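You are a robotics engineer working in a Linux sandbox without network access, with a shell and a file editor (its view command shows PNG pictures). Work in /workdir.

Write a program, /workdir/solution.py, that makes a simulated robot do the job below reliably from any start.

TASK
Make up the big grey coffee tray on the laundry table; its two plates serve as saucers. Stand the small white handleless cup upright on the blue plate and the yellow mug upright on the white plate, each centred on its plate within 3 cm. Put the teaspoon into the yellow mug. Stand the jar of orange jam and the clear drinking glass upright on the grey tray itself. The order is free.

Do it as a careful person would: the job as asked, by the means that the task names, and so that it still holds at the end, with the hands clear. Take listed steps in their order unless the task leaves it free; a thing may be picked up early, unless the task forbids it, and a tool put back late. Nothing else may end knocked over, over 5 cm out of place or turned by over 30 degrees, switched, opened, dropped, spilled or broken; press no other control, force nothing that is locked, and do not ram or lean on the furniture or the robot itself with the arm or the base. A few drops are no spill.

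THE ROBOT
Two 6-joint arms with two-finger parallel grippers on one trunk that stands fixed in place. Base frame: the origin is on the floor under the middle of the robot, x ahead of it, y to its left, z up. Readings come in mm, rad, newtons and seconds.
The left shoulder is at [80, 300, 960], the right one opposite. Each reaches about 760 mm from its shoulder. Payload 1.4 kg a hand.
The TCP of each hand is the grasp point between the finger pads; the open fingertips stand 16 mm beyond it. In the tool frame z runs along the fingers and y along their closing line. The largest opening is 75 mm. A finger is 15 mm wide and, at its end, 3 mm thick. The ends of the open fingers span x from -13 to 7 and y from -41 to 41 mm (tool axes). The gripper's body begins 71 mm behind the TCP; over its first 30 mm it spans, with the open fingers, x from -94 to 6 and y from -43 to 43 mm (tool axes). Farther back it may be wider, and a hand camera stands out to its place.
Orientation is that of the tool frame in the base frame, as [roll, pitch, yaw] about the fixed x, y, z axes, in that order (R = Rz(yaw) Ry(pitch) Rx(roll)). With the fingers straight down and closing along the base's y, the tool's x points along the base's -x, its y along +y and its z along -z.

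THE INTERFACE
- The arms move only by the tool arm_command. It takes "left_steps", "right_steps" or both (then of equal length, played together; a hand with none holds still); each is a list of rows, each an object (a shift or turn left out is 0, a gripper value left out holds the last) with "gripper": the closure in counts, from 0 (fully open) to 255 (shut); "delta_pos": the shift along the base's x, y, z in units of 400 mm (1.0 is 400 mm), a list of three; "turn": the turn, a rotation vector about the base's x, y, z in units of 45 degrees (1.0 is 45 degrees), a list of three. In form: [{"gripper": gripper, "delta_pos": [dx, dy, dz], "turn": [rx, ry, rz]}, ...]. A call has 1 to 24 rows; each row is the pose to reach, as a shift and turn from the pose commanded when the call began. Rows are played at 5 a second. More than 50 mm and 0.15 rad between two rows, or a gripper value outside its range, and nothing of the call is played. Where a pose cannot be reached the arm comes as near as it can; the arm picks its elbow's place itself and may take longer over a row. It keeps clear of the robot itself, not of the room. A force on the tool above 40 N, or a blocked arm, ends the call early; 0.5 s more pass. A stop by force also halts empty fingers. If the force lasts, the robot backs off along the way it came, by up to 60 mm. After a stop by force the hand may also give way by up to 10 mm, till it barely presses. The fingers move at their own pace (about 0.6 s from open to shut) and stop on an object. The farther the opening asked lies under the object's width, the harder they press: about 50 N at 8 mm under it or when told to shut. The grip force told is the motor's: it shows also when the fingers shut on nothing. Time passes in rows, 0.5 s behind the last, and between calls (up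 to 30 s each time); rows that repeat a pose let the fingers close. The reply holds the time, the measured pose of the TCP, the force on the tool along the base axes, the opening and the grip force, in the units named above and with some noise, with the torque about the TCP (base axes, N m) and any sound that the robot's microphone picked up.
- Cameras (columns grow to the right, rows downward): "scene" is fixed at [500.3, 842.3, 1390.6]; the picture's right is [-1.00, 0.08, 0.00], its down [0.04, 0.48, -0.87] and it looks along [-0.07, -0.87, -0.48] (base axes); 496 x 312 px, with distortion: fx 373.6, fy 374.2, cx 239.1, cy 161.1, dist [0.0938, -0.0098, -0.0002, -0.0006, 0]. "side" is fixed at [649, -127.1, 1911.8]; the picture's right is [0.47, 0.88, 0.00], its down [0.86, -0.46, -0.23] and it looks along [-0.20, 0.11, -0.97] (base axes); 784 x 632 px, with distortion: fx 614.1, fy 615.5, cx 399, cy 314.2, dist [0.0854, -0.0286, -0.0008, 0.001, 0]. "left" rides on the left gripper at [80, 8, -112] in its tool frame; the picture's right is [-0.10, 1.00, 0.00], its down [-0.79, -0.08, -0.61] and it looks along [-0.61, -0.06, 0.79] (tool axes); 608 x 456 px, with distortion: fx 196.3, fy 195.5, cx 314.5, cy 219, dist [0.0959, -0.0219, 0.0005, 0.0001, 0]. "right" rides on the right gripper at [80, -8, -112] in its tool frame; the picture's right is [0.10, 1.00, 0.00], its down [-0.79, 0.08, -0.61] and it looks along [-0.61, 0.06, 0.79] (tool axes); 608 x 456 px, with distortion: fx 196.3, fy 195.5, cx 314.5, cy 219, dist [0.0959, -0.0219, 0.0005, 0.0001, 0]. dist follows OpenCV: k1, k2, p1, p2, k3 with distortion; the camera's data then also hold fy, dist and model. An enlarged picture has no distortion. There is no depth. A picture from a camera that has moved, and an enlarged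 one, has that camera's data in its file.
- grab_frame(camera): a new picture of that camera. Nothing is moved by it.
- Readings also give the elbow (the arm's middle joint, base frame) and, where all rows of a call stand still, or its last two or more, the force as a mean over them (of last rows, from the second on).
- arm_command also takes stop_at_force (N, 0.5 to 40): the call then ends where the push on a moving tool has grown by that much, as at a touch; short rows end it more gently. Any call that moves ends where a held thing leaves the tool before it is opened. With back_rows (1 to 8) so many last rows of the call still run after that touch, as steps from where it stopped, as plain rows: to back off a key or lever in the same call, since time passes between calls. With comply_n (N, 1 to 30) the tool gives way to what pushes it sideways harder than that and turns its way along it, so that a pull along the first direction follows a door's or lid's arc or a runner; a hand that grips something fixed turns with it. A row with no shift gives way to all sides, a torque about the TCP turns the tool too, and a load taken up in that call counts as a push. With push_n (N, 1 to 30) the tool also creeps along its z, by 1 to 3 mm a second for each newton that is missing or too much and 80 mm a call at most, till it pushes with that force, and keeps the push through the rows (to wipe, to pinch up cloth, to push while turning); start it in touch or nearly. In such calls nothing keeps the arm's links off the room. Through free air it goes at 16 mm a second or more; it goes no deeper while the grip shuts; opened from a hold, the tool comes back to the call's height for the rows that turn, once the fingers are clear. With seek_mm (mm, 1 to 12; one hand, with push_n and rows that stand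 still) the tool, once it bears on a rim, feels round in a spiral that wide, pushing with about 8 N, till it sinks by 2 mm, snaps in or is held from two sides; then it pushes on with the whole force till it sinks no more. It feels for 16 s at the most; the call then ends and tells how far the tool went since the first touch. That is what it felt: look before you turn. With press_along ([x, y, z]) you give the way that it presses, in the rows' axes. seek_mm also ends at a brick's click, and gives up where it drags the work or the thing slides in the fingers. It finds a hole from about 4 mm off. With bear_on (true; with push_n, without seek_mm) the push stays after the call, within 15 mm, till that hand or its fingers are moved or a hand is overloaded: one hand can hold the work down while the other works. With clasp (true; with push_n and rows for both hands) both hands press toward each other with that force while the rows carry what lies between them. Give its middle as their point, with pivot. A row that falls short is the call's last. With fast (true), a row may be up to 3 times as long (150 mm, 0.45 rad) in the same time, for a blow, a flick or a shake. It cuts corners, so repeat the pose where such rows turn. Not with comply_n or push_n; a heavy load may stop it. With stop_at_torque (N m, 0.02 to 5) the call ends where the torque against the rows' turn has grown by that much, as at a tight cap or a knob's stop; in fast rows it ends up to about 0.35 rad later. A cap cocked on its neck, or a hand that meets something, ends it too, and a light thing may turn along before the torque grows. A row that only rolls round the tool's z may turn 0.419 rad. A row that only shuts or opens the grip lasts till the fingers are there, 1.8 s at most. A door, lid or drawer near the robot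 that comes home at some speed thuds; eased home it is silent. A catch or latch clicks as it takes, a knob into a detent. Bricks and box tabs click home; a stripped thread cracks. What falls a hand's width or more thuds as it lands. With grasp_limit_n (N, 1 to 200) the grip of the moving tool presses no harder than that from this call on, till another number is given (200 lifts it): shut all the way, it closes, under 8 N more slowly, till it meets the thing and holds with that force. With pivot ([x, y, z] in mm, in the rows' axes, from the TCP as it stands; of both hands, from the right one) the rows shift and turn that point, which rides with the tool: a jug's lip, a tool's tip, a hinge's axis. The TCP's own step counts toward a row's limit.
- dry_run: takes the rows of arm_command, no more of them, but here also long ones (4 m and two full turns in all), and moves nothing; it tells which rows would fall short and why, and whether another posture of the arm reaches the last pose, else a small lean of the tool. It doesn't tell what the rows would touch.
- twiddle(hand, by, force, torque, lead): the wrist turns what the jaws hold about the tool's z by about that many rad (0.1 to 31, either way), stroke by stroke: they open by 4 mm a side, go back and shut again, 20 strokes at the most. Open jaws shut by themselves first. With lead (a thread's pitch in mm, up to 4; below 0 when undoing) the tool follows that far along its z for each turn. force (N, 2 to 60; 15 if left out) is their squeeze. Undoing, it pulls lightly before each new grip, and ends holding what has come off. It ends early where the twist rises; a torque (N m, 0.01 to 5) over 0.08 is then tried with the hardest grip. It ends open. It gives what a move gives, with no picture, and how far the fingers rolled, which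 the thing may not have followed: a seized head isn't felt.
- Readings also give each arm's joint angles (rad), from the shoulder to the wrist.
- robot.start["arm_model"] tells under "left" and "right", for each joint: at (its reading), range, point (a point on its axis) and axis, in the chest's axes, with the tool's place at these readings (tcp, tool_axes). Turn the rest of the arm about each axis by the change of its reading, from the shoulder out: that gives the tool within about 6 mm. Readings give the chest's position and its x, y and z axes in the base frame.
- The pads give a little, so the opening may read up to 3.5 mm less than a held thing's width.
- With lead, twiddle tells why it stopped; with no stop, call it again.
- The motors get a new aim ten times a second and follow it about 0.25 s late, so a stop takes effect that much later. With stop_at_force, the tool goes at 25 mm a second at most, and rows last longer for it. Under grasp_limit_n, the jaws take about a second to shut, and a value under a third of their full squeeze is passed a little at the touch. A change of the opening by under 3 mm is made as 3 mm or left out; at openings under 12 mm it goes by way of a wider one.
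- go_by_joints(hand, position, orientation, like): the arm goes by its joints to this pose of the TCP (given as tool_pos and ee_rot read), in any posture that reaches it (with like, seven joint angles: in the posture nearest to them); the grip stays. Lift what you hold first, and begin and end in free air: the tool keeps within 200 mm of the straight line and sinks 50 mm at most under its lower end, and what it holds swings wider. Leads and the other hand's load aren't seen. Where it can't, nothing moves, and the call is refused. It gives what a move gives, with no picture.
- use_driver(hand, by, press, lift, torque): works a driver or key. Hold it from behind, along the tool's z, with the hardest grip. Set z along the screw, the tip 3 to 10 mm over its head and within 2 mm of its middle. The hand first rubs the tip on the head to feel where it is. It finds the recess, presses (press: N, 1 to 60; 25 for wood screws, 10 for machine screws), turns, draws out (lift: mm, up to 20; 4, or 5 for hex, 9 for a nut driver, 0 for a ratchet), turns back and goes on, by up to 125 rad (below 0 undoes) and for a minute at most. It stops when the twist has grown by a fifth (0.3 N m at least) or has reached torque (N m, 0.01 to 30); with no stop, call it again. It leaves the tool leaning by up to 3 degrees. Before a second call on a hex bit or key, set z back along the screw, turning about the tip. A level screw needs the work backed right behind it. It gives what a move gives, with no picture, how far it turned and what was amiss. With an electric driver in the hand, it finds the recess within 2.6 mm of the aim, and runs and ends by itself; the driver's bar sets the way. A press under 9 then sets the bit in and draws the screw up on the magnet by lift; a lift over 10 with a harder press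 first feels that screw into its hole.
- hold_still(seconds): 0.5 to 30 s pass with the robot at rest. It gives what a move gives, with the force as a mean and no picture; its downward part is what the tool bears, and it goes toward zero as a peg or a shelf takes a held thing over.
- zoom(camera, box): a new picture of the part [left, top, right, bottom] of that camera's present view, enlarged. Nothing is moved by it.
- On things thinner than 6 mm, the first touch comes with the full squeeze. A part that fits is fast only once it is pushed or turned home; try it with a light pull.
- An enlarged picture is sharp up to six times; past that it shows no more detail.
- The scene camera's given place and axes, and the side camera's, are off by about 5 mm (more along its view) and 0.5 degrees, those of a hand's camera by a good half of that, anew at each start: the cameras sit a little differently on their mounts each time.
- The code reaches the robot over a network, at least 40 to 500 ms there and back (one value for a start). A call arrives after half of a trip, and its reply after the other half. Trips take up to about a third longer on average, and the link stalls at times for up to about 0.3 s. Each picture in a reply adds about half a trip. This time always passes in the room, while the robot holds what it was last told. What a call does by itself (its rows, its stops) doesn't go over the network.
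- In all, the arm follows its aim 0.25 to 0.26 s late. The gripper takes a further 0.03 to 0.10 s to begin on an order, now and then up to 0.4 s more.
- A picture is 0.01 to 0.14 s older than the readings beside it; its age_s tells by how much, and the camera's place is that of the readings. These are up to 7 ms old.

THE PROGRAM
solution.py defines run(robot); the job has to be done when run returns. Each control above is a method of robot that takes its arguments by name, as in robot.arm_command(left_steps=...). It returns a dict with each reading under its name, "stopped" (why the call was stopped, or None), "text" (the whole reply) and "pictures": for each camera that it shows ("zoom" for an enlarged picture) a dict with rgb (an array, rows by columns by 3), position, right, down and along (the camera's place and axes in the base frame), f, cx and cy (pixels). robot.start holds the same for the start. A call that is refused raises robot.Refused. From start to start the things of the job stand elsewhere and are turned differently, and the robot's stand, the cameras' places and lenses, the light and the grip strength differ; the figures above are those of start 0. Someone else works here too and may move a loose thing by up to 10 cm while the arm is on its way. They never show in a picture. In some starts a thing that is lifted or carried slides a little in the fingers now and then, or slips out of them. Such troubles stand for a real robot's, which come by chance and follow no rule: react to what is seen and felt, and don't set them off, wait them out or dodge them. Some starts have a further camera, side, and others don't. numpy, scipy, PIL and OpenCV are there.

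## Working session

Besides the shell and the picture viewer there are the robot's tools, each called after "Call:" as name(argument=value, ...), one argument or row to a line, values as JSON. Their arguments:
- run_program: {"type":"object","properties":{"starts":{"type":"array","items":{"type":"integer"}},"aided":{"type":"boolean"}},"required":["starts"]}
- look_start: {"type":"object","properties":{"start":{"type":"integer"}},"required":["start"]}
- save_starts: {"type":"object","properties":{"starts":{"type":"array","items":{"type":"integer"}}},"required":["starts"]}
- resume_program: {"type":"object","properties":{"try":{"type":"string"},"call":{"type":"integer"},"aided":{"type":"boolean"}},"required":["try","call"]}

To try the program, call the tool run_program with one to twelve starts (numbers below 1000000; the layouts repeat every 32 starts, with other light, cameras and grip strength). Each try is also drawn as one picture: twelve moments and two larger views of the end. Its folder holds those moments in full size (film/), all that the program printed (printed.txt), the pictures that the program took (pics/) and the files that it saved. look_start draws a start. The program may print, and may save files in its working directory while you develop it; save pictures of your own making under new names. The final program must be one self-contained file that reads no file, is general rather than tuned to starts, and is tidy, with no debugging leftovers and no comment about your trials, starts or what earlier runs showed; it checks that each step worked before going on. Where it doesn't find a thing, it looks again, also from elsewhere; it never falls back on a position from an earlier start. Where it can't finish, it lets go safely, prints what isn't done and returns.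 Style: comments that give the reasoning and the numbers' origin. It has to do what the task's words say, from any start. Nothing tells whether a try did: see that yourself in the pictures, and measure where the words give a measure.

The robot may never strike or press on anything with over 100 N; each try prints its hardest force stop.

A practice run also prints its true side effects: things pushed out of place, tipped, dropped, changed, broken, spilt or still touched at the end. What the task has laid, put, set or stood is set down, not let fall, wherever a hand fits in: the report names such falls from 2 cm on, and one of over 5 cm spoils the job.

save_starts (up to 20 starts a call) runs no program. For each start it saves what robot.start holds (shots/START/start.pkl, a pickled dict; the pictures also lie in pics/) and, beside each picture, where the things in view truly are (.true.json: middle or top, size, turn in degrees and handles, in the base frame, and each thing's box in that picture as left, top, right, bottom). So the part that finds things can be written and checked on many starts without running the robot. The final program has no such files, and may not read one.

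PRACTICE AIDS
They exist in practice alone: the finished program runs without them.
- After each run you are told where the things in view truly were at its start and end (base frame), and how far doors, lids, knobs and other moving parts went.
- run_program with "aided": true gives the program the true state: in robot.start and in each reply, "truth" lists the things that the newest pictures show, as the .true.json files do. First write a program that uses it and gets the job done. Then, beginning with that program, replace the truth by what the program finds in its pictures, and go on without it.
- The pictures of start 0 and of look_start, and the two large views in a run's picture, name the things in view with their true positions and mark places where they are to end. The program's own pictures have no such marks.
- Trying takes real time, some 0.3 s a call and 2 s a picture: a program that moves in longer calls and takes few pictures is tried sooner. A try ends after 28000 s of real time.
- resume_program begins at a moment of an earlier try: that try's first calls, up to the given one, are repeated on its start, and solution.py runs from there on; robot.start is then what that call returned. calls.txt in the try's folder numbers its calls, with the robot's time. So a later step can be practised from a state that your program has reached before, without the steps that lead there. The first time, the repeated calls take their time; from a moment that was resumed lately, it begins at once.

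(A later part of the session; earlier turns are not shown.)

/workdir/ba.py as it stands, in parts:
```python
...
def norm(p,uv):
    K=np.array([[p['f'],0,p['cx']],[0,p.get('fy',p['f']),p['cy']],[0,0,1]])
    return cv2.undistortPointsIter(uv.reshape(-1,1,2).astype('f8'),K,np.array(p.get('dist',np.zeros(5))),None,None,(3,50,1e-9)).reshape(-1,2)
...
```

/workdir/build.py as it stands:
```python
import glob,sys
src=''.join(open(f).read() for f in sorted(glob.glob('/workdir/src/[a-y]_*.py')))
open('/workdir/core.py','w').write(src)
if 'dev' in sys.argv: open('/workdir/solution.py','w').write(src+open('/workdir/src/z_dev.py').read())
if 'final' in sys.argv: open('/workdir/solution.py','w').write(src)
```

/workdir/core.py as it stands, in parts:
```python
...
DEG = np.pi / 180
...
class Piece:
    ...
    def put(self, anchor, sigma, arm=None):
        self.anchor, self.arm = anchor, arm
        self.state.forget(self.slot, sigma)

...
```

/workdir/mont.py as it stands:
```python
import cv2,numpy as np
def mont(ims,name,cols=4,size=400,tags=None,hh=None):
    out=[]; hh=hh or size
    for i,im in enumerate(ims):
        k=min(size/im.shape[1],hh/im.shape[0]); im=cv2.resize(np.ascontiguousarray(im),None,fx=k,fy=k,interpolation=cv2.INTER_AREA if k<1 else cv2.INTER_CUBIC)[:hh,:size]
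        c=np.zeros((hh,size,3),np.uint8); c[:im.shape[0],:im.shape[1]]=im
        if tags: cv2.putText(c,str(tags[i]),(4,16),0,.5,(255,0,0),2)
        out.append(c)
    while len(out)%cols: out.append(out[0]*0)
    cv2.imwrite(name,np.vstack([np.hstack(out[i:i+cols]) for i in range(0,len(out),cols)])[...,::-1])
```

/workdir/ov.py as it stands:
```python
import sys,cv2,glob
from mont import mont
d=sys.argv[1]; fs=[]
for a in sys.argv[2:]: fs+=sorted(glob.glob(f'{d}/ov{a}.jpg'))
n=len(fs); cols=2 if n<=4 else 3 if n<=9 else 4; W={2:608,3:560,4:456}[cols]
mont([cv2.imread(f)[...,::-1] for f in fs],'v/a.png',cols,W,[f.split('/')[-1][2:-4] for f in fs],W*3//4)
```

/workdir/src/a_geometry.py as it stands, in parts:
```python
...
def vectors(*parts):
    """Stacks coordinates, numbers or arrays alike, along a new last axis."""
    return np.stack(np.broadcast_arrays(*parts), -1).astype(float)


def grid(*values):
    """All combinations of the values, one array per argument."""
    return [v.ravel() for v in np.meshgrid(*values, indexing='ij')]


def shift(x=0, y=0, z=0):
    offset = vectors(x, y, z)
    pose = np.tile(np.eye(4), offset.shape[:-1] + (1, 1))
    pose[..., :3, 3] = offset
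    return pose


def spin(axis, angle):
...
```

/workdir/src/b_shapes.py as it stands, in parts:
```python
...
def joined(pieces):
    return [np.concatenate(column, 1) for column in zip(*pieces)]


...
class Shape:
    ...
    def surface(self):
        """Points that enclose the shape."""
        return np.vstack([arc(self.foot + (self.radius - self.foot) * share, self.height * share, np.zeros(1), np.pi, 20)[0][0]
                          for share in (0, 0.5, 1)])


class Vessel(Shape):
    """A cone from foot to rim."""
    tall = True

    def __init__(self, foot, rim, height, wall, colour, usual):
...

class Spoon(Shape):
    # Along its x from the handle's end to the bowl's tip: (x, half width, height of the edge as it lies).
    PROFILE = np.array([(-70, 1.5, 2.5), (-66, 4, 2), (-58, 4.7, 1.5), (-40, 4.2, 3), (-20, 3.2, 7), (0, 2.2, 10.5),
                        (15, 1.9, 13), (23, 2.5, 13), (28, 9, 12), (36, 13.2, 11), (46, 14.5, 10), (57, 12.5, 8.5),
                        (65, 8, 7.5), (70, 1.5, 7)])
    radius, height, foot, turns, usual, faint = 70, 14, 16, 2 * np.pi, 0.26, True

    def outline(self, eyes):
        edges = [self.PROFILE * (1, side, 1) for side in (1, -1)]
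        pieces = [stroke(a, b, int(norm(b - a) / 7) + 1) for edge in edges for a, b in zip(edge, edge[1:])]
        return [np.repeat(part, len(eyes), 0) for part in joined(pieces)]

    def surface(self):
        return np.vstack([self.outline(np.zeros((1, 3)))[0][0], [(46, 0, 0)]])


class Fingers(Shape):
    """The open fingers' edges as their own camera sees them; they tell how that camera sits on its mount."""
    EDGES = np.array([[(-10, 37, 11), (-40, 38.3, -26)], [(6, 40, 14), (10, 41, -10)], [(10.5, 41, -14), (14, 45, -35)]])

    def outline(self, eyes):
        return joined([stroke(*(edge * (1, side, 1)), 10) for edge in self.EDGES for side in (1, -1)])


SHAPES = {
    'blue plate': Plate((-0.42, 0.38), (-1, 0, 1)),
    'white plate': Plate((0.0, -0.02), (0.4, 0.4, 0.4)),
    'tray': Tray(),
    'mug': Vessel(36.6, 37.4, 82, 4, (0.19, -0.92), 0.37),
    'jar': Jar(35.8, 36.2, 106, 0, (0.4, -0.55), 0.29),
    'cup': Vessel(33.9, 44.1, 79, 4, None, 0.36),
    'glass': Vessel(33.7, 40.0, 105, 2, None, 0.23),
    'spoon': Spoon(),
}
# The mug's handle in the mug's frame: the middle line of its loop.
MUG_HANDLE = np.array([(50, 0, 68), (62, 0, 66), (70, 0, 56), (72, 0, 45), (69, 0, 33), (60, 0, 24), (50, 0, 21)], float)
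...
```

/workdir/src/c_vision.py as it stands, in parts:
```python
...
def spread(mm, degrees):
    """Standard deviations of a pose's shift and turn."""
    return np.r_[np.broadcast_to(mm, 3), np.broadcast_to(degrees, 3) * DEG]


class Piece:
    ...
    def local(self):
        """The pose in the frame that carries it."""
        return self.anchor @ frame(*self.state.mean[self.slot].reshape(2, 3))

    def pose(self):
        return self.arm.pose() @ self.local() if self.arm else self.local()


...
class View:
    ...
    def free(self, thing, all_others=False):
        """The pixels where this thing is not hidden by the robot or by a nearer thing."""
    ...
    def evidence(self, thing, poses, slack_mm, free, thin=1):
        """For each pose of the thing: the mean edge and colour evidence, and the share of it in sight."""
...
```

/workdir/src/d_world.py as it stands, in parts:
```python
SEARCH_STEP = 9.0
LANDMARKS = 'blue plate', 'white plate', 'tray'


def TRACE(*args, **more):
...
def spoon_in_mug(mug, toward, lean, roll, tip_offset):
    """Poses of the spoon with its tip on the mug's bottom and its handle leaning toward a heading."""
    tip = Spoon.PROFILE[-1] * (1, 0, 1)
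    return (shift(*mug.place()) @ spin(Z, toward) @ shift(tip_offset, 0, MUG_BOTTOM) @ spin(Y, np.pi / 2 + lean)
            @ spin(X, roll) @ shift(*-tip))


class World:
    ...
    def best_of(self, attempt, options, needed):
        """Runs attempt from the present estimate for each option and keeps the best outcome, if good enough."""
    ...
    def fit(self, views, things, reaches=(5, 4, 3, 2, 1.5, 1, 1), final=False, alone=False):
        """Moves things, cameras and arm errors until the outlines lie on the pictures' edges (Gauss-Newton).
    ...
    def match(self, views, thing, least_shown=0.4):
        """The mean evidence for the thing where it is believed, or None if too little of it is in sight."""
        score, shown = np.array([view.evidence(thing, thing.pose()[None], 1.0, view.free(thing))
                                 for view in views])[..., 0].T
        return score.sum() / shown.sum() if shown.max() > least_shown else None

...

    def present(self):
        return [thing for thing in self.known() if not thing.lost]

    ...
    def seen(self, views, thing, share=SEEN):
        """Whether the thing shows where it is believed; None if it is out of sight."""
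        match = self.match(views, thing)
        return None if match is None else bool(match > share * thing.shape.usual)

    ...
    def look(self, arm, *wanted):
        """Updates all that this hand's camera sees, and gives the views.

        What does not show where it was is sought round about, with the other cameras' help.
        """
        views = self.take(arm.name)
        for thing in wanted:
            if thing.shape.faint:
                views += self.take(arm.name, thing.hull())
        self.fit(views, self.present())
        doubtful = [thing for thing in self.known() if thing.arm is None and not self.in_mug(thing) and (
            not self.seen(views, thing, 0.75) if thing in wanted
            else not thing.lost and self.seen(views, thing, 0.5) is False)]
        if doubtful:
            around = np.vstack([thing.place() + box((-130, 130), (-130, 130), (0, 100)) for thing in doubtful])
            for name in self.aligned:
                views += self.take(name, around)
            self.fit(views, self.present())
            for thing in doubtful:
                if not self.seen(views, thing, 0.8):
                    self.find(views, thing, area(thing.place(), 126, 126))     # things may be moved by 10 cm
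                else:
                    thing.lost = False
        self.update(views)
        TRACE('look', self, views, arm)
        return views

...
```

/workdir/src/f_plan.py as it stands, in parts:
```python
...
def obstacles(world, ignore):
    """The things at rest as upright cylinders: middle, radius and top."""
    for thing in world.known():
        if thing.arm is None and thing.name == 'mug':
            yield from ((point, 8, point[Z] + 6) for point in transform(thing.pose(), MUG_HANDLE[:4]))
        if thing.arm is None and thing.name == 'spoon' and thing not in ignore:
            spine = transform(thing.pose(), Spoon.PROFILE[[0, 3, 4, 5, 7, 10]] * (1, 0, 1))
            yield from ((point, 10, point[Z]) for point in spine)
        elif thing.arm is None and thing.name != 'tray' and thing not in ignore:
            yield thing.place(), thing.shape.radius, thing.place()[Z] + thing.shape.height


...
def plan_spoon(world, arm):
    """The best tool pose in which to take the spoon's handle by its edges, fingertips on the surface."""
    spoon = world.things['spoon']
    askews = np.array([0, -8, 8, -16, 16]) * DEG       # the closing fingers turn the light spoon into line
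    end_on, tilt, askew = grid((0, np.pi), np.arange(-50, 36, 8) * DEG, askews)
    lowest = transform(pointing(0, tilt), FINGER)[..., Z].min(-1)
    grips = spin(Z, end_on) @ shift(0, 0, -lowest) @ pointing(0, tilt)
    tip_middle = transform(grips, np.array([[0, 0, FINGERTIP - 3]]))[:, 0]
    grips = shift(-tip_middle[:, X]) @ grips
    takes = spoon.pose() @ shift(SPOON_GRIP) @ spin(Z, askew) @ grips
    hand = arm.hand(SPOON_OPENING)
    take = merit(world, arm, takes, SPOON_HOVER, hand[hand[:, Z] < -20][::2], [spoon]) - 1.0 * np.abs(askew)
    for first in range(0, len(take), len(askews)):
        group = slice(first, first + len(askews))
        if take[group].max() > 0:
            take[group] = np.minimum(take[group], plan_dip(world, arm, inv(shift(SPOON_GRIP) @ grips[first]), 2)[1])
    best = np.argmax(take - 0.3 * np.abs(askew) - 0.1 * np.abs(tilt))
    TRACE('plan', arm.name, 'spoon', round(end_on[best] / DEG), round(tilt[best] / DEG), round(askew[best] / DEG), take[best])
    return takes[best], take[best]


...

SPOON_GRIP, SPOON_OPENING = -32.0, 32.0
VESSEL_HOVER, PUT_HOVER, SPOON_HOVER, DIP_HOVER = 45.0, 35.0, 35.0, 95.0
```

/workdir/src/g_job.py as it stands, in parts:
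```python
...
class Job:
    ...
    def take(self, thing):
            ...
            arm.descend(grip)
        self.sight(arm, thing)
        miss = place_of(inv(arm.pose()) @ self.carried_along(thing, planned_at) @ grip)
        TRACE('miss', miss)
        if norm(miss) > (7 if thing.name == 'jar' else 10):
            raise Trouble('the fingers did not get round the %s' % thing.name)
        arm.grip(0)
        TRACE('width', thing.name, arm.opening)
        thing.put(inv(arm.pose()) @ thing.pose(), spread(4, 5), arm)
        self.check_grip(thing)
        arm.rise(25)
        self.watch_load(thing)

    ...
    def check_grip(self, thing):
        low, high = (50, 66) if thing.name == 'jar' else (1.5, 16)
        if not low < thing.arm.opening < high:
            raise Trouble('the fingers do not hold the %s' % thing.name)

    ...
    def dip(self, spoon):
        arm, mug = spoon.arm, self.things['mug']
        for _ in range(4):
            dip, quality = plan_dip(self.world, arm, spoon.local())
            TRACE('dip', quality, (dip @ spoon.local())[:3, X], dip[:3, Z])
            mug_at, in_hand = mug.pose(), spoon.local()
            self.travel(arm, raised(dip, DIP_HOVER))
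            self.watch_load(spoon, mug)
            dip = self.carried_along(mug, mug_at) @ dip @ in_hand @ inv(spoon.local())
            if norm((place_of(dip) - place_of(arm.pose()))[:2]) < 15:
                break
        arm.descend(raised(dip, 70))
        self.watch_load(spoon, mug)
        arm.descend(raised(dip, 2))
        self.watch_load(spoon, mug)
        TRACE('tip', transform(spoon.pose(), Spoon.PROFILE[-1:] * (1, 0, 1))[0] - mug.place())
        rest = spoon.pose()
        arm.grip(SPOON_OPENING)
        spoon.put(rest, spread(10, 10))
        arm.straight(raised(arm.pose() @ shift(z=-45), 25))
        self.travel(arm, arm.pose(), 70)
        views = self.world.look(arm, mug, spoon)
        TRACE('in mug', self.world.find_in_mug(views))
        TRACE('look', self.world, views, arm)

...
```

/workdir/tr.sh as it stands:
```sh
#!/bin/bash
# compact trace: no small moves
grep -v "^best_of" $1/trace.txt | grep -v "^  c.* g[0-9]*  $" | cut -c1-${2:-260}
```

View /workdir/v/a.png

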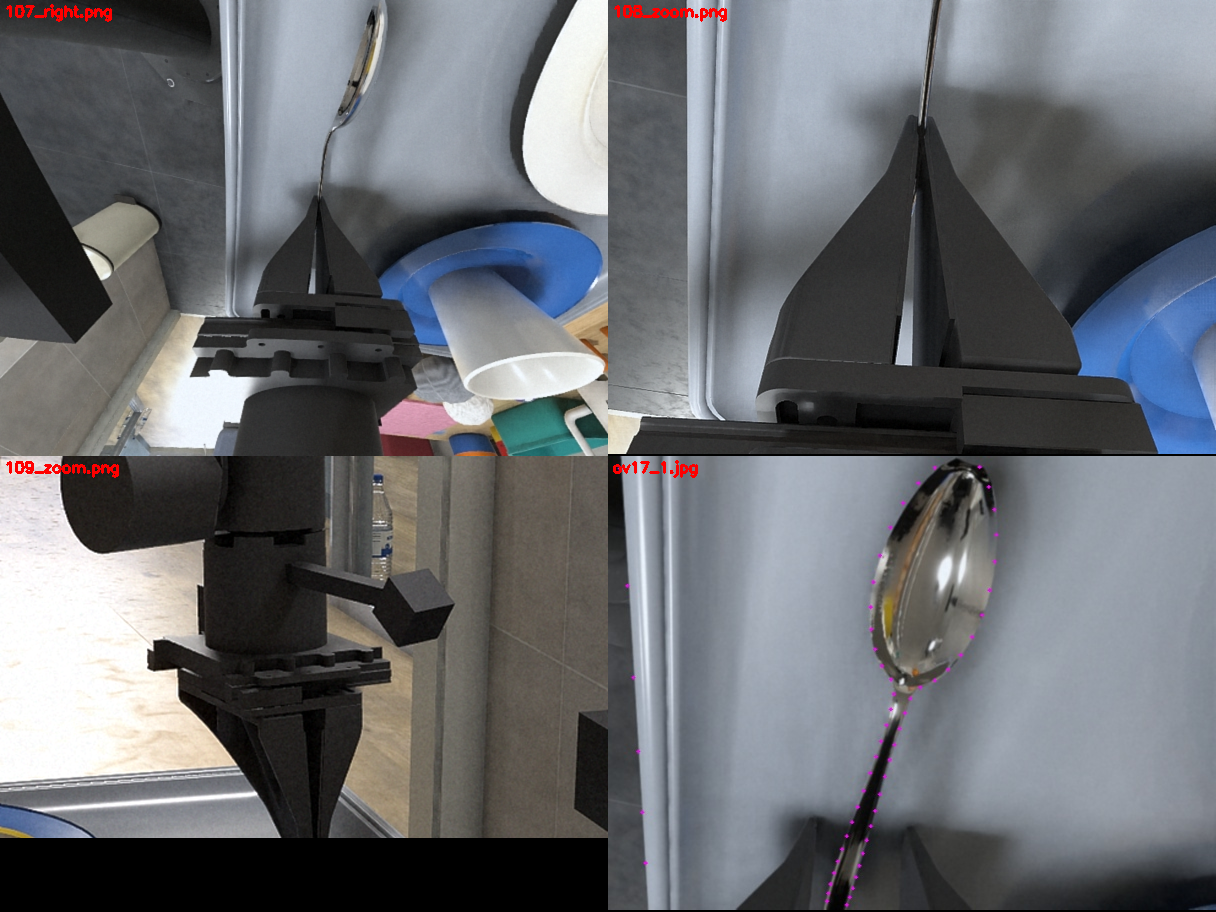

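```bash
cd /workdir && python3 - <<'E'
import re
p='src/b_shapes.py'; s=open(p).read()
a=s.index('class Spoon(Shape):'); b=s.index('class Fingers(Shape):')
s=s[:a]+'''class Spoon(Shape):
    # Along its x from the handle's end to the bowl's tip, as it lies: x, half width, height of the edges,
    # and how far the underside hangs below them.
    PROFILE = np.array([(-70, 1.5, 2.5, 1), (-66, 4, 2, 1), (-58, 4.7, 1.5, 1), (-49, 4.5, 2, 1), (-40, 4.2, 3, 1),
                        (-30, 3.7, 5, 1), (-20, 3.2, 7, 1), (-10, 2.7, 8.8, 1), (0, 2.2, 10.5, 1), (8, 2, 12, 1),
                        (15, 1.9, 13, 1), (23, 2.5, 13, 1.5), (28, 9, 12, 4.5), (32, 11.6, 11.5, 7), (36, 13.2, 11, 8.5),
                        (41, 14.2, 10.5, 9.5), (46, 14.5, 10, 10), (52, 13.9, 9.2, 9), (57, 12.5, 8.5, 7.5),
                        (61, 10.7, 8, 6), (65, 8, 7.5, 4), (70, 1.5, 7, 1)])
    SPINE = PROFILE[:, :3] * (1, 0, 1)
    GRIP = shift(-32, 0, 4.6) @ spin(Y, -0.2)      # where the handle is taken, with x along it
    radius, height, foot, turns, usual, faint = 70, 14, 16, 2 * np.pi, 0.26, True

    def outline(self, eyes):
        x, half_width, height, depth = self.PROFILE.T
        pieces = []
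        for side in (1, -1):       # each cross section is half an ellipse, which the eye grazes on both sides
            across = side * half_width * (eyes[:, Z:] - height)
            under = np.maximum(side * depth * eyes[:, Y:Z], 0)
            scale = np.hypot(across, under) + 1e-9
            line = vectors(x, half_width * across / scale, height - depth * under / scale)
            along = np.diff(line, axis=1)
            pieces.append((line[:, 1:] - along / 2, along / norm(along, axis=-1, keepdims=True)))
        return joined(pieces)

    def surface(self):
        return np.vstack([self.PROFILE[:, :3], self.PROFILE[:, :3] * (1, -1, 1), [(46, 0, 0)]])

    def holds(self, hold):
        """Pinched by its edges, the flat handle tends to roll until the pads lie on its faces."""
        grip = hold @ self.GRIP
        in_line = shift(grip[X, 3], 0, grip[Z, 3]) @ spin(Y, np.arctan2(-grip[Z, X], grip[X, X]))
        return in_line @ spin(X, np.arange(4) * np.pi / 2) @ inv(self.GRIP)


'''+s[b:]
s=s.replace('''                          for share in (0, 0.5, 1)])

''','''                          for share in (0, 0.5, 1)])

    def holds(self, hold):
        """The poses, in the tool's frame, that the shape may take when the fingers close on it in this one."""
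        return hold[None]

''',1)
open(p,'w').write(s)

p='src/d_world.py'; s=open(p).read()
s=s.replace("    tip = Spoon.PROFILE[-1] * (1, 0, 1)\n","").replace("@ shift(*-tip))","@ shift(*-Spoon.SPINE[-1]))")
s=s.replace('''    def present(self):''','''    def find_in_hand(self, views, thing):
        """Seeks a held thing that has slid or swung between the pads; if it is not there, it is marked as lost."""
        arm, pads = thing.arm, shift(z=8)
        swing, ahead, out = grid(np.arange(-40, 41, 4) * DEG, (-10, -5, 0, 5, 10), (-5, 0, 5, 10, 15))
        moves = shift(ahead, 0, out) @ pads @ spin(Y, swing) @ inv(pads)
        holds = (moves[:, None] @ thing.shape.holds(thing.local())).reshape(-1, 4, 4)
        score = sum(view.evidence(thing, arm.pose() @ holds, 2.0, view.free(thing))[0] for view in views)

        def attempt(hold):
            thing.put(hold, SLIDE, arm)
            self.fit(views, [thing], (3, 2, 1.5, 1), alone=True)
            return self.match(views, thing, 0.25)

        thing.lost = not self.best_of(attempt, [thing.local(), *holds[np.argsort(-score)[:3]]], 0.5 * thing.shape.usual)

    def present(self):''')
s=s.replace('''        self.fit(views, self.present())
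        doubtful =''','''        self.fit(views, self.present())
        for thing in wanted:
            if thing.arm and (thing.name == 'spoon' or not self.seen(views, thing, 0.75)):
                self.find_in_hand(views, thing)
        doubtful =''')
s=s.replace("LANDMARKS = 'blue plate', 'white plate', 'tray'\n","LANDMARKS = 'blue plate', 'white plate', 'tray'\nSLIDE = spread(4, 5)     # how much a held thing may move in the fingers between two looks\n")
open(p,'w').write(s)

p='src/f_plan.py'; s=open(p).read()
s=s.replace("Spoon.PROFILE[[0, 3, 4, 5, 7, 10]] * (1, 0, 1)","Spoon.SPINE[::3]")
s=s.replace("shift(SPOON_GRIP)","shift(Spoon.GRIP[X, 3])").replace("SPOON_GRIP, SPOON_OPENING = -32.0, 32.0","SPOON_OPENING = 32.0")
open(p,'w').write(s)

p='src/g_job.py'; s=open(p).read()
s=s.replace("spread(4, 5)","SLIDE").replace("Spoon.PROFILE[-1:] * (1, 0, 1)","Spoon.SPINE[-1:]")
s=s.replace("low, high = (50, 66) if thing.name == 'jar' else (1.5, 16)","low, high = (50, 66) if thing.name == 'jar' else (0.7, 16)")
open(p,'w').write(s)
E
python3 build.py dev && cat tv3.py | head -40
```

```text
from tv1 import *
def truth_xy(truth):
    pl=sorted([t['centre'] for t in truth if t['name']=='plate'],key=lambda p:p[1]); T={'blue plate':pl[0][:2],'white plate':pl[1][:2],'tray':[pl[0][0]-60,pl[0][1]+106]}
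    for t in truth:
        k={'small cup':'cup','mug':'mug','apricot jam jar':'jar','drinking glass':'glass','teaspoon':'spoon'}.get(t['name'])
        if k: T[k]=[t['centre'][0],t['centre'][1]-(19.5 if k=='mug' else 0)]
    return {k:np.array(v,float) for k,v in T.items()}
if __name__=='__main__':
  ims=[]
  for s in STARTS:
    d,w,V=load(s); T=truth_xy(d['truth']); t0=time.time(); out=[]
    views={c:View(V[c]['pic'],w.cameras[c]) for c in V}
    for h,a in w.arms.items(): w.fit([View(d['fingers_'+h],a.camera)],[a.fingers],(4,3,2,1.5,1,1))
    v=[views['right']]; got=[]
    for n in('blue plate','white plate','tray'):
        t=w.things[n]; pl=within_reach() if not got else area(place_of(got[0].pose()),260,330) if n!='tray' else area((place_of(got[0].pose())+place_of(got[1].pose()))/2,110,60)
        c=w.search(v,t,pl,t.shape.floor); t.stand(c[0],100); got.append(t)
        w.trial_fit(v,got,w.WIDE_FIT); out.append('%.2f'%w.match(v,t))
    w.fit(v,got)
    for c in('left','side','scene'):
        w.fit([views[c]],got,w.WIDE_FIT,start=w.aim(views[c],got,9*DEG if c=='left' else 5*DEG)); out.append(c+' '+' '.join('%.2f'%(w.match([views[c]],t) or 0) for t in got))
    print(s,*out,[(place_of(t.pose())[:2]-T[t.name]).round().tolist() for t in got],'%.1fs'%(time.time()-t0))
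    if s in(1,2): ims+=[draw(w,x) for x in views.values()]
  mont(ims,'v/a.png',4,480,None,360)
```

Call:
run_program(
  starts=[1,2],
  aided=true,
)

```text
start 1: the program ran to its end; ended at 281 s after 202 calls; force stops 0; side effects: none; picture: runs/011_start1/film.png
truly, at the start (base frame, mm): small cup middle [598.0, -457.0, 899.0], turned 134.0 degrees; plate middle [630.0, -166.0, 875.0], turned 90.0 degrees; mug middle [584.0, 392.0, 901.0], turned 90.0 degrees; plate middle [630.0, 46.0, 875.0], turned 90.0 degrees; teaspoon middle [450.0, -60.0, 871.0], turned 90.0 degrees; apricot jam jar middle [410.0, 280.0, 911.0], turned -167.0 degrees; drip tray top [570.0, -60.0, 864.0], turned 90.0 degrees; drinking glass middle [616.0, 225.0, 913.0], turned 5.0 degrees; lid middle [410.0, 280.0, 959.0], turned -167.0 degrees; coin middle [700.0, -470.0, 861.0], turned 90.0 degrees; brass bangle middle [720.0, 495.0, 870.0], turned 90.0 degrees; thread drawer middle [623.0, 540.0, 668.0], slid to 0.0 (shut 0.0, open 368.0); denim patch middle [733.0, 352.0, 861.0], its own corners [[673.0, 438.0, 862.0], [662.0, 280.0, 862.0], [789.0, 268.0, 863.0], [800.0, 426.0, 861.0]], 100% lying open; notions tray middle [720.0, 520.0, 880.0], turned -90.0 degrees; peg drawer middle [623.0, -600.0, 668.0], slid to 0.0 (shut 0.0, open 368.0); rolled sports sock pair middle [712.0, -347.0, 883.0]
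truly, at the end (base frame, mm): small cup middle [632.0, -167.0, 908.0], turned -165.0 degrees; plate middle [630.0, -166.0, 875.0], turned 90.0 degrees; mug middle [644.0, 62.0, 910.0], turned 67.0 degrees; plate middle [630.0, 46.0, 875.0], turned 90.0 degrees; teaspoon middle [616.0, 8.0, 936.0], turned -159.0 degrees; apricot jam jar middle [458.0, -25.0, 915.0], turned 161.0 degrees; drip tray top [570.0, -60.0, 864.0], turned 90.0 degrees; drinking glass middle [461.0, 94.0, 917.0], turned -19.0 degrees; lid middle [458.0, -25.0, 963.0], turned 161.0 degrees
truly, parts that move: thread drawer slides from 0 (shut) to 368 (open) mm: 0 at the start, 0 to 0 on the way, 0 at the end; peg drawer slides from 0 (shut) to 368 (open) mm: 0 at the start, 0 to 0 on the way, 0 at the end; bobbin winder slider slides from 0 (shut) to 30 (open) mm: 0 at the start, 0 to 0 on the way, 0 at the end; button press lever turns from -55 (shut) to 0 (open) degrees: -55 at the start, -55 to -55 on the way, -55 at the end; ultrasonic start button slides from 0 (shut) to 4 (open) mm: -0 at the start, -0 to -0 on the way, -0 at the end; ultrasonic cleaner lid turns from 0 (shut) to 100 (open) degrees: -0 at the start, -0 to -0 on the way, -0 at the end
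{'mug': np.True_, 'cup': np.True_, 'spoon': False, 'jar': np.True_, 'glass': np.True_}

start 2: the program ran to its end; ended at 162 s after 128 calls; force stops 0; side effects: none; picture: runs/011_start2/film.png
truly, at the start (base frame, mm): small cup middle [469.0, -483.0, 899.0], turned 88.0 degrees; plate middle [530.0, -216.0, 875.0], turned 90.0 degrees; mug middle [488.0, 376.0, 901.0], turned 90.0 degrees; plate middle [530.0, -4.0, 875.0], turned 90.0 degrees; teaspoon middle [350.0, -110.0, 871.0], turned 90.0 degrees; apricot jam jar middle [347.0, 199.0, 911.0], turned 132.0 degrees; drip tray top [470.0, -110.0, 864.0], turned 90.0 degrees; drinking glass middle [471.0, 238.0, 913.0], turned -51.0 degrees; lid middle [347.0, 199.0, 959.0], turned 132.0 degrees; denim patch middle [633.0, 302.0, 861.0], its own corners [[573.0, 388.0, 862.0], [562.0, 230.0, 862.0], [689.0, 218.0, 863.0], [700.0, 376.0, 861.0]], 100% lying open; coin middle [600.0, -520.0, 861.0], turned 90.0 degrees; brass bangle middle [620.0, 445.0, 870.0], turned 90.0 degrees; rolled sports sock pair middle [612.0, -397.0, 883.0]; notions tray middle [620.0, 470.0, 880.0], turned -90.0 degrees; thread drawer middle [523.0, 490.0, 668.0], slid to 0.0 (shut 0.0, open 368.0); peg drawer middle [523.0, -650.0, 668.0], slid to 0.0 (shut 0.0, open 368.0)
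truly, at the end (base frame, mm): small cup middle [534.0, -215.0, 908.0], turned 120.0 degrees; plate middle [530.0, -216.0, 875.0], turned 90.0 degrees; mug middle [546.0, 5.0, 910.0], turned 26.0 degrees; plate middle [530.0, -4.0, 875.0], turned 90.0 degrees; teaspoon middle [550.0, 5.0, 935.0], turned -153.0 degrees; apricot jam jar middle [347.0, 199.0, 911.0], turned 132.0 degrees; drip tray top [470.0, -110.0, 864.0], turned 90.0 degrees; drinking glass middle [471.0, 238.0, 913.0], turned -51.0 degrees; lid middle [347.0, 199.0, 959.0], turned 132.0 degrees; denim patch middle [633.0, 302.0, 861.0], its own corners [[573.0, 388.0, 862.0], [562.0, 230.0, 862.0], [689.0, 218.0, 863.0], [700.0, 376.0, 861.0]], 100% lying open; drip tray middle [470.0, -110.0, 869.0], turned 90.0 degrees; button blank middle [670.0, 50.0, 862.0], turned 90.0 degrees; brass bangle middle [620.0, 445.0, 870.0], turned 90.0 degrees; notions tray middle [620.0, 470.0, 880.0], turned -90.0 degrees; button blank middle [710.0, 60.0, 862.0], turned 90.0 degrees; button blank middle [750.0, 60.0, 862.0], turned 90.0 degrees
truly, parts that move: thread drawer slides from 0 (shut) to 368 (open) mm: 0 at the start, 0 to 0 on the way, 0 at the end; peg drawer slides from 0 (shut) to 368 (open) mm: 0 at the start, 0 to 0 on the way, 0 at the end; bobbin winder slider slides from 0 (shut) to 30 (open) mm: 0 at the start, 0 to 0 on the way, 0 at the end; ultrasonic start button slides from 0 (shut) to 4 (open) mm: -0 at the start, -0 to -0 on the way, -0 at the end; button press lever turns from -55 (shut) to 0 (open) degrees: -55 at the start, -55 to -55 on the way, -55 at the end; ultrasonic cleaner lid turns from 0 (shut) to 100 (open) degrees: -0 at the start, -0 to -0 on the way, -0 at the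 end
n.py", line 1484, in run
    _run(_Rec(robot))
    ~~~~^^^^^^^^^^^^^
  File "solution.py", line 1424, in run
    Job(robot).do()
    ~~~~~~~~~~~~~^^
  File "solution.py", line 1416, in do
    self.take(thing)
    ~~~~~~~~~^^^^^^^
  File "solution.py", line 1331, in take
    raise Trouble('the fingers did not get round the %s' % thing.name)
<run_path>.Trouble: the fingers did not get round the jar
```

```bash
cd /workdir; ./tr.sh runs/011_start1 250 | tail -42; echo ======; ./tr.sh runs/011_start2 250 | tail -32
```

```text
look#17 right n=2: cup 1.04[-5,-1,0]; spoon 0.90[-4,1,0]
miss [-0.17 -0.94 -2.11]
width spoon 6.8
look#18 right n=2: cup 1.03[-5,0,0]; spoon 0.80[-5,0,-22] HELD tilt 14.1(4) dev [0.5, -1.5, 0.3, 1.6, -1.6, 1.6]
dip 0.99 [-0.07  0.   -1.  ] [ 0.57  0.76 -0.32]
look#19 right n=6: blue 0.53; white 1.02; tray 0.84; mug 1.04[-5,0,0]; cup 1.01[-4,-1,0]; glass 1.05[-3,-1,0]; spoon 0.45[9,17,-7] HELD tilt 87.1(76) dev [0.0, 0.0, 0.0, 0.0, 0.0, 0.0]
look#20 right n=6: blue 0.50; white 1.01; tray 0.84; mug 0.82[-6,1,0]; cup 0.92[-4,-1,0]; glass 0.99[-3,-1,0]; spoon 0.51[9,17,-7] HELD tilt 84.0(74) dev [0.0, 0.0, 0.0, 0.0, 0.0, 0.0]
look#21 right n=2: mug 0.81[-6,0,0]; glass 0.74[-3,-1,-1]; spoon 0.75[1,2,3] HELD tilt 156.4(65) dev [0.0, 0.0, 0.0, 0.0, 0.0, 0.0]
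tip [-48.63 -69.98  67.83]
look#22 right n=6: blue 0.61; white 1.13; tray 0.88; mug 0.91[-6,0,0]; cup 1.04[-4,-1,0]; glass 0.96[-3,-1,-1]; spoon -0.02!LOST[8,14,28]
in mug False
look#23 right n=6: blue 0.61; white 1.13; tray 0.88; mug 0.91[-6,0,0]; cup 1.04[-4,-1,0]; glass 0.96[-3,-1,-1]; spoon -0.02!LOST[8,14,28]
plan right jar 1 25 60 -1.24 -1.24
plan left jar 1 30 -4 1.0 1.0
look#24 left n=1: blue 1.02; white 1.30; mug 1.06[-5,0,0]; jar 1.03[-3,-1,2]; cup 0.78[-4,-1,0]; glass 0.64[-3,-1,-1]; spoon 0.04!LOST[8,14,28]
look#25 left n=5: blue 0.77; white 1.20; tray 0.94; mug 1.00[-5,1,0]; jar 0.96[-3,-1,2]; cup 0.78[-4,-1,0]; glass 0.91[-3,-1,-1]; spoon -0.07!LOST[8,14,28]
look#26 left n=5: blue 0.70; white 1.21; tray 0.94; mug 0.92[-5,1,0]; jar 1.08[-3,0,2]; cup 0.82[-4,-1,0]; glass 0.95[-3,-1,-1]; spoon -0.06!LOST[8,14,28]
miss [-1.09  0.84 -0.63]
width jar 60.0
look#27 left n=5: blue 0.76; white 1.20; tray 0.93; mug 0.97[-5,2,0]; jar 1.06[-2,0,1] HELD tilt 2.0(2) dev [0.1, -0.1, -0.0, 0.5, 0.3, -0.0]; cup 0.77[-4,-1,0]; glass 0.89[-3,-1,-1]; spoon -0.11!LOST[8,14,28]
put [456.17 -24.88 864.  ] 1.0
look#28 left n=1: white 1.10; tray 1.04; mug 1.00[-5,1,0]; jar 1.20[-2,-2,1] HELD tilt 0.2(1) dev [1.0, -0.0, -0.6, -0.2, 0.4, -0.0]; spoon 0.12!LOST[8,14,28]
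touch -0.2
look#29 left n=1: white 1.09; mug 1.08[-5,2,0]; jar 1.09[-2,-1,0] HELD tilt 0.9(1) dev [-0.8, -0.1, 0.1, 0.1, -0.4, -0.0]; cup 0.90[-5,-1,0]; spoon -!LOST
stands [-0.3  -0.78 -0.7 ]
look#30 left n=1: blue 1.01; white 1.10; tray 1.04; mug 0.95[-5,1,0]; jar 1.19[-4,0,2]; cup 0.99[-4,-1,0]; spoon 0.17!LOST[8,14,28]
plan right glass -1 25 44 -1.24 -1.24
plan left glass 1 35 -12 1.0 1.0
look#31 left n=2: white 0.98; mug 1.00[-5,1,0]; cup 0.73[-4,-1,0]; glass 0.92[-2,-1,-1]; spoon -0.02!LOST[8,14,28]
look#32 left n=2: white 1.02; mug 1.08[-5,1,0]; cup 0.65[-4,-1,0]; glass 0.96[-3,-1,-1]; spoon -0.27!LOST[8,14,28]
look#33 left n=2: white 1.01; mug 1.00[-6,1,0]; cup 0.76[-4,-1,0]; glass 0.85[-3,-1,-1]; spoon 0.05!LOST[8,14,28]
miss [-0.37  0.69 -0.51]
width glass 5.2
look#34 left n=2: white 1.01; mug 1.06[-6,1,0]; cup 0.53[-4,-1,0]; glass 0.86[-4,-1,0] HELD tilt 1.0(1) dev [3.0, -1.4, 1.4, 0.9, -0.9, -0.0]; spoon -0.13!LOST[8,14,28]
put [456.85  95.25 864.  ] 1.0
look#35 left n=2: tray 1.03; jar 1.02[-4,0,2]; glass 0.92[-4,-1,1] HELD tilt 2.1(1) dev [-0.7, -0.3, 0.2, -0.4, 1.1, 0.0]; spoon -!LOST
touch 0.05
look#36 left n=2: tray 1.05; jar 1.04[-4,0,2]; glass 0.90[-4,0,1] HELD tilt 0.9(1) dev [-0.4, -0.2, 0.9, -0.1, -0.5, -0.0]; spoon -!LOST
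stands [-0.13 -1.49  1.7 ]
look#37 left n=2: tray 1.01; mug 1.26[-6,1,0]; jar 1.01[-4,0,2]; glass 0.96[-3,-1,0]; spoon -!LOST
look#38 None n=14: blue 0.93; white 1.11; tray 0.98; mug 0.87[-6,1,0]; jar 1.11[-4,1,2]; cup 1.01[-4,-1,0]; glass 1.08[-3,0,0]; spoon 0.06!LOST[8,14,28]
cpu 71 s, calls 203
======
miss [-0.93  1.11  2.83]
width spoon 7.0
look#18 right n=2: blue 1.01; cup 1.08[-1,3,0]; spoon 1.15[-1,4,-1] HELD tilt 1.0(1) dev [0.0, 0.0, -0.4, -0.0, -0.0, -0.1]
dip 0.99 [-0.07 -0.   -1.  ] [ 0.75  0.62 -0.24]
look#19 right n=6: blue 0.92; white 1.22; tray 0.88; mug 0.90[2,0,0]; jar 1.04[-2,3,2]; cup 0.99[-1,3,0]; glass 0.99[-1,2,-1]; spoon 0.64[2,9,0] HELD tilt 87.8(85) dev [0.0, -0.3, 1.2, -0.8, 1.2, 0.1]
look#20 right n=6: blue 0.90; white 1.14; tray 0.85; mug 0.81[2,0,0]; jar 0.98[-2,3,2]; cup 0.92[-1,3,0]; glass 1.17[-1,3,-1]; spoon 1.03[-1,3,-1] HELD tilt 84.9(84) dev [0.2, 0.4, 3.1, 1.5, -1.9, 0.2]
look#21 right n=6: blue 0.95; white 1.06; tray 0.82; mug 0.80[2,0,0]; jar 0.97[-1,3,2]; cup 0.93[-1,3,0]; glass 1.07[-1,3,-1]; spoon 0.25[-15,-9,17] HELD tilt 157.8(85) dev [0.0, 0.0, 0.0, 0.0, 0.0, 0.0]
tip [-64.04 -54.9   70.96]
look#22 right n=6: blue 0.99; white 1.17; tray 0.87; mug 0.85[2,0,0]; jar 1.05[-1,3,2]; cup 0.99[-1,3,0]; glass 1.11[-1,3,-1]; spoon 0.08!LOST[-34,-21,31]
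in mug True
look#23 right n=6: blue 0.99; white 1.17; tray 0.87; mug 0.85[2,0,0]; jar 1.05[-1,3,2]; cup 0.99[-1,3,0]; glass 1.11[-1,3,-1]; spoon 1.19!LOST[-1,3,1]
plan right jar 1 45 60 1.0 1.0
plan left jar 1 25 -20 1.0 1.0
look#24 right n=1: jar 1.43[-1,3,2]; glass 0.80[-1,3,0]; spoon -!LOST
look#25 right n=1: jar 1.46[-1,3,2]; glass 0.99[-1,3,0]; spoon -!LOST
look#26 right n=1: jar 1.17[-1,3,2]; spoon -!LOST
miss [-5.93 -0.59 -5.76]
Traceback (most recent call last):
  File "solution.py", line 1484, in run
    _run(_Rec(robot))
    ~~~~^^^^^^^^^^^^^
  File "solution.py", line 1424, in run
    Job(robot).do()
    ~~~~~~~~~~~~~^^
  File "solution.py", line 1416, in do
    self.take(thing)
    ~~~~~~~~~^^^^^^^
  File "solution.py", line 1331, in take
    raise Trouble('the fingers did not get round the %s' % thing.name)
<run_path>.Trouble: the fingers did not get round the jar

cpu 44 s, calls 129
```

```bash
cd /workdir && python3 ov.py runs/011_start1 18_0 18_1 19_0 19_1 20_1 21_0 21_1 22_0 22_1
```

```text
(no output)
```

View /workdir/v/a.png

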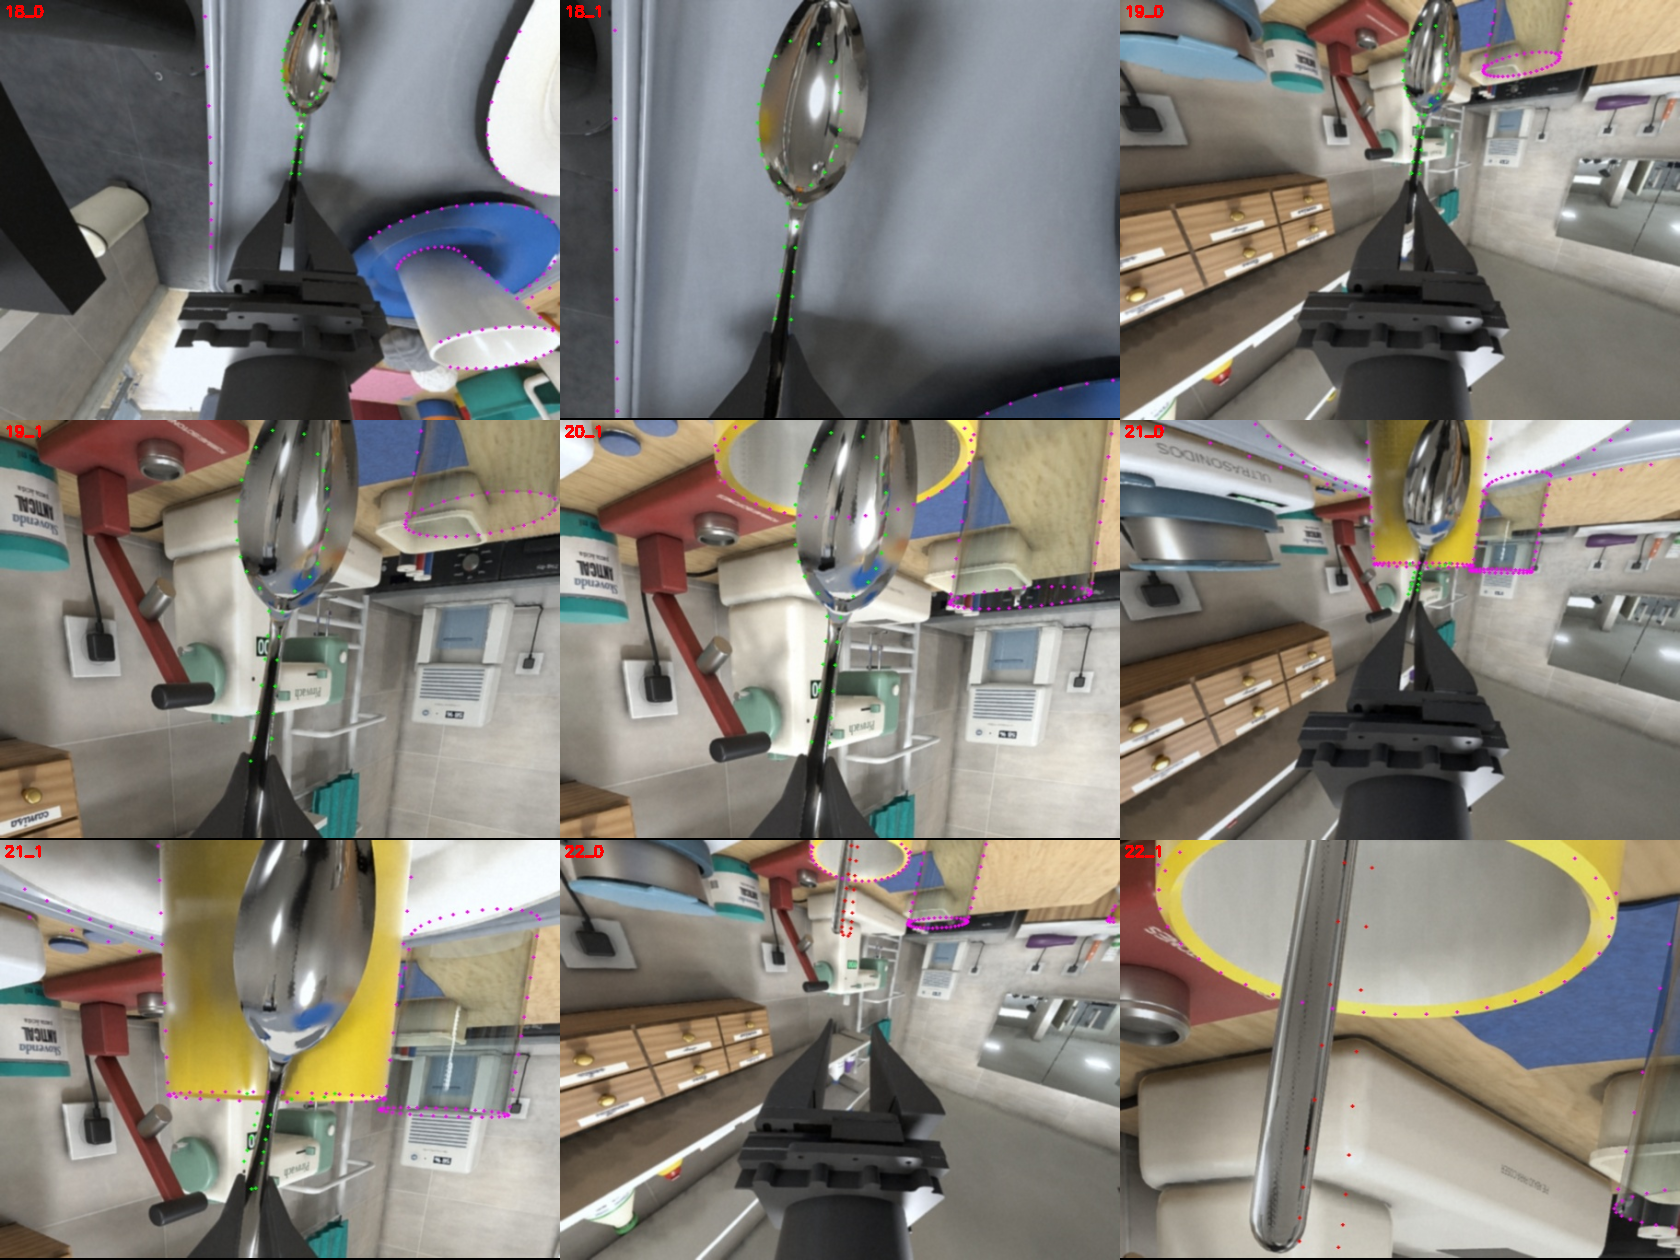

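```bash
cd /workdir && ls runs/011_start1 | grep -v ^ov; du -sh runs; df -h /workdir | tail -1; cat runs/011_start1/pics/027_left.json | head -c 700; echo; sed -n 84,112p runs/011_start1/calls.txt | tr '\n' ';'; ls runs/011_start1/pics | grep png | tr '\n' ' '; python3 ov.py runs/011_start1 19_2 19_3 20_2 20_3
```

```text
calls.txt
film
film.png
pics
printed.txt
solution.py
trace.txt
759M	runs
/dev/vda        252G  2.3G   79G   3% /
{"position": [444.0, 369.4, 1023.9], "right": [0.283, 0.9493, 0.1373], "down": [-0.0917, -0.1157, 0.989], "along": [0.9547, -0.2925, 0.0544], "f": 196.3, "cx": 314.5, "cy": 219.0, "fy": 195.5, "dist": [0.0959, -0.0219, 0.0005, 0.0001, 0], "model": "radial", "age_s": 0.046}
84 141.5 s arm_command;85 143.3 s arm_command;86 145.1 s arm_command;87 145.4 s grab_frame;88 145.9 s zoom;89 152.3 s arm_command;90 156.1 s arm_command;91 156.4 s grab_frame;92 156.9 s zoom;93 157.9 s zoom;94 158.4 s zoom;95 158.8 s zoom;96 159.3 s zoom;97 162.0 s arm_command;98 162.3 s grab_frame;99 162.8 s zoom;100 163.8 s zoom;101 164.3 s zoom;102 164.8 s zoom;103 165.3 s zoom;104 168.6 s arm_command;105 170.0 s arm_command;106 171.4 s arm_command;107 172.8 s arm_command;108 174.2 s arm_command;109 175.7 s arm_command;110 176.9 s arm_command;111 177.2 s grab_frame;112 177.7 s zoom;000_left.png 000_right.png 000_scene.png 000_side.png 006_zoom.png 007_zoom.png 008_right.png 009_left.png 011_scene.png 012_side.png 013_zoom.png 014_zoom.png 015_zoom.png 016_zoom.png 017_zoom.png 018_zoom.png 019_zoom.png 021_zoom.png 022_zoom.png 023_zoom.png 027_left.png 030_left.png 033_left.png 040_left.png 043_left.png 044_zoom.png 045_zoom.png 046_zoom.png 047_zoom.png 053_left.png 057_left.png 062_right.png 065_right.png 068_right.png 072_right.png 075_right.png 079_right.png 083_right.png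 087_right.png 088_zoom.png 090_right.png 091_zoom.png 099_right.png 100_zoom.png 105_right.png 106_zoom.png 110_right.png 111_zoom.png 112_zoom.png 113_zoom.png 114_zoom.png 115_zoom.png 118_right.png 119_zoom.png 120_zoom.png 121_zoom.png 122_zoom.png 123_zoom.png 132_right.png 133_zoom.png 138_right.png 139_zoom.png 140_zoom.png 141_zoom.png 142_zoom.png 143_zoom.png 148_left.png 150_left.png 151_zoom.png 152_zoom.png 153_zoom.png 154_zoom.png 159_left.png 160_zoom.png 161_zoom.png 162_zoom.png 163_zoom.png 167_left.png 168_zoom.png 170_zoom.png 171_zoom.png 172_zoom.png 174_left.png 180_left.png 183_left.png 186_left.png 187_zoom.png 190_left.png 191_zoom.png 194_left.png 195_zoom.png 198_left.png 199_zoom.png 202_left.png 203_zoom.png 210_left.png 211_zoom.png 215_left.png 216_zoom.png 218_right.png 219_left.png 220_scene.png 221_side.png 222_zoom.png 223_zoom.png 224_zoom.png 225_zoom.png 226_zoom.png 227_zoom.png 228_zoom.png 229_zoom.png 230_zoom.png 231_zoom.png 
```

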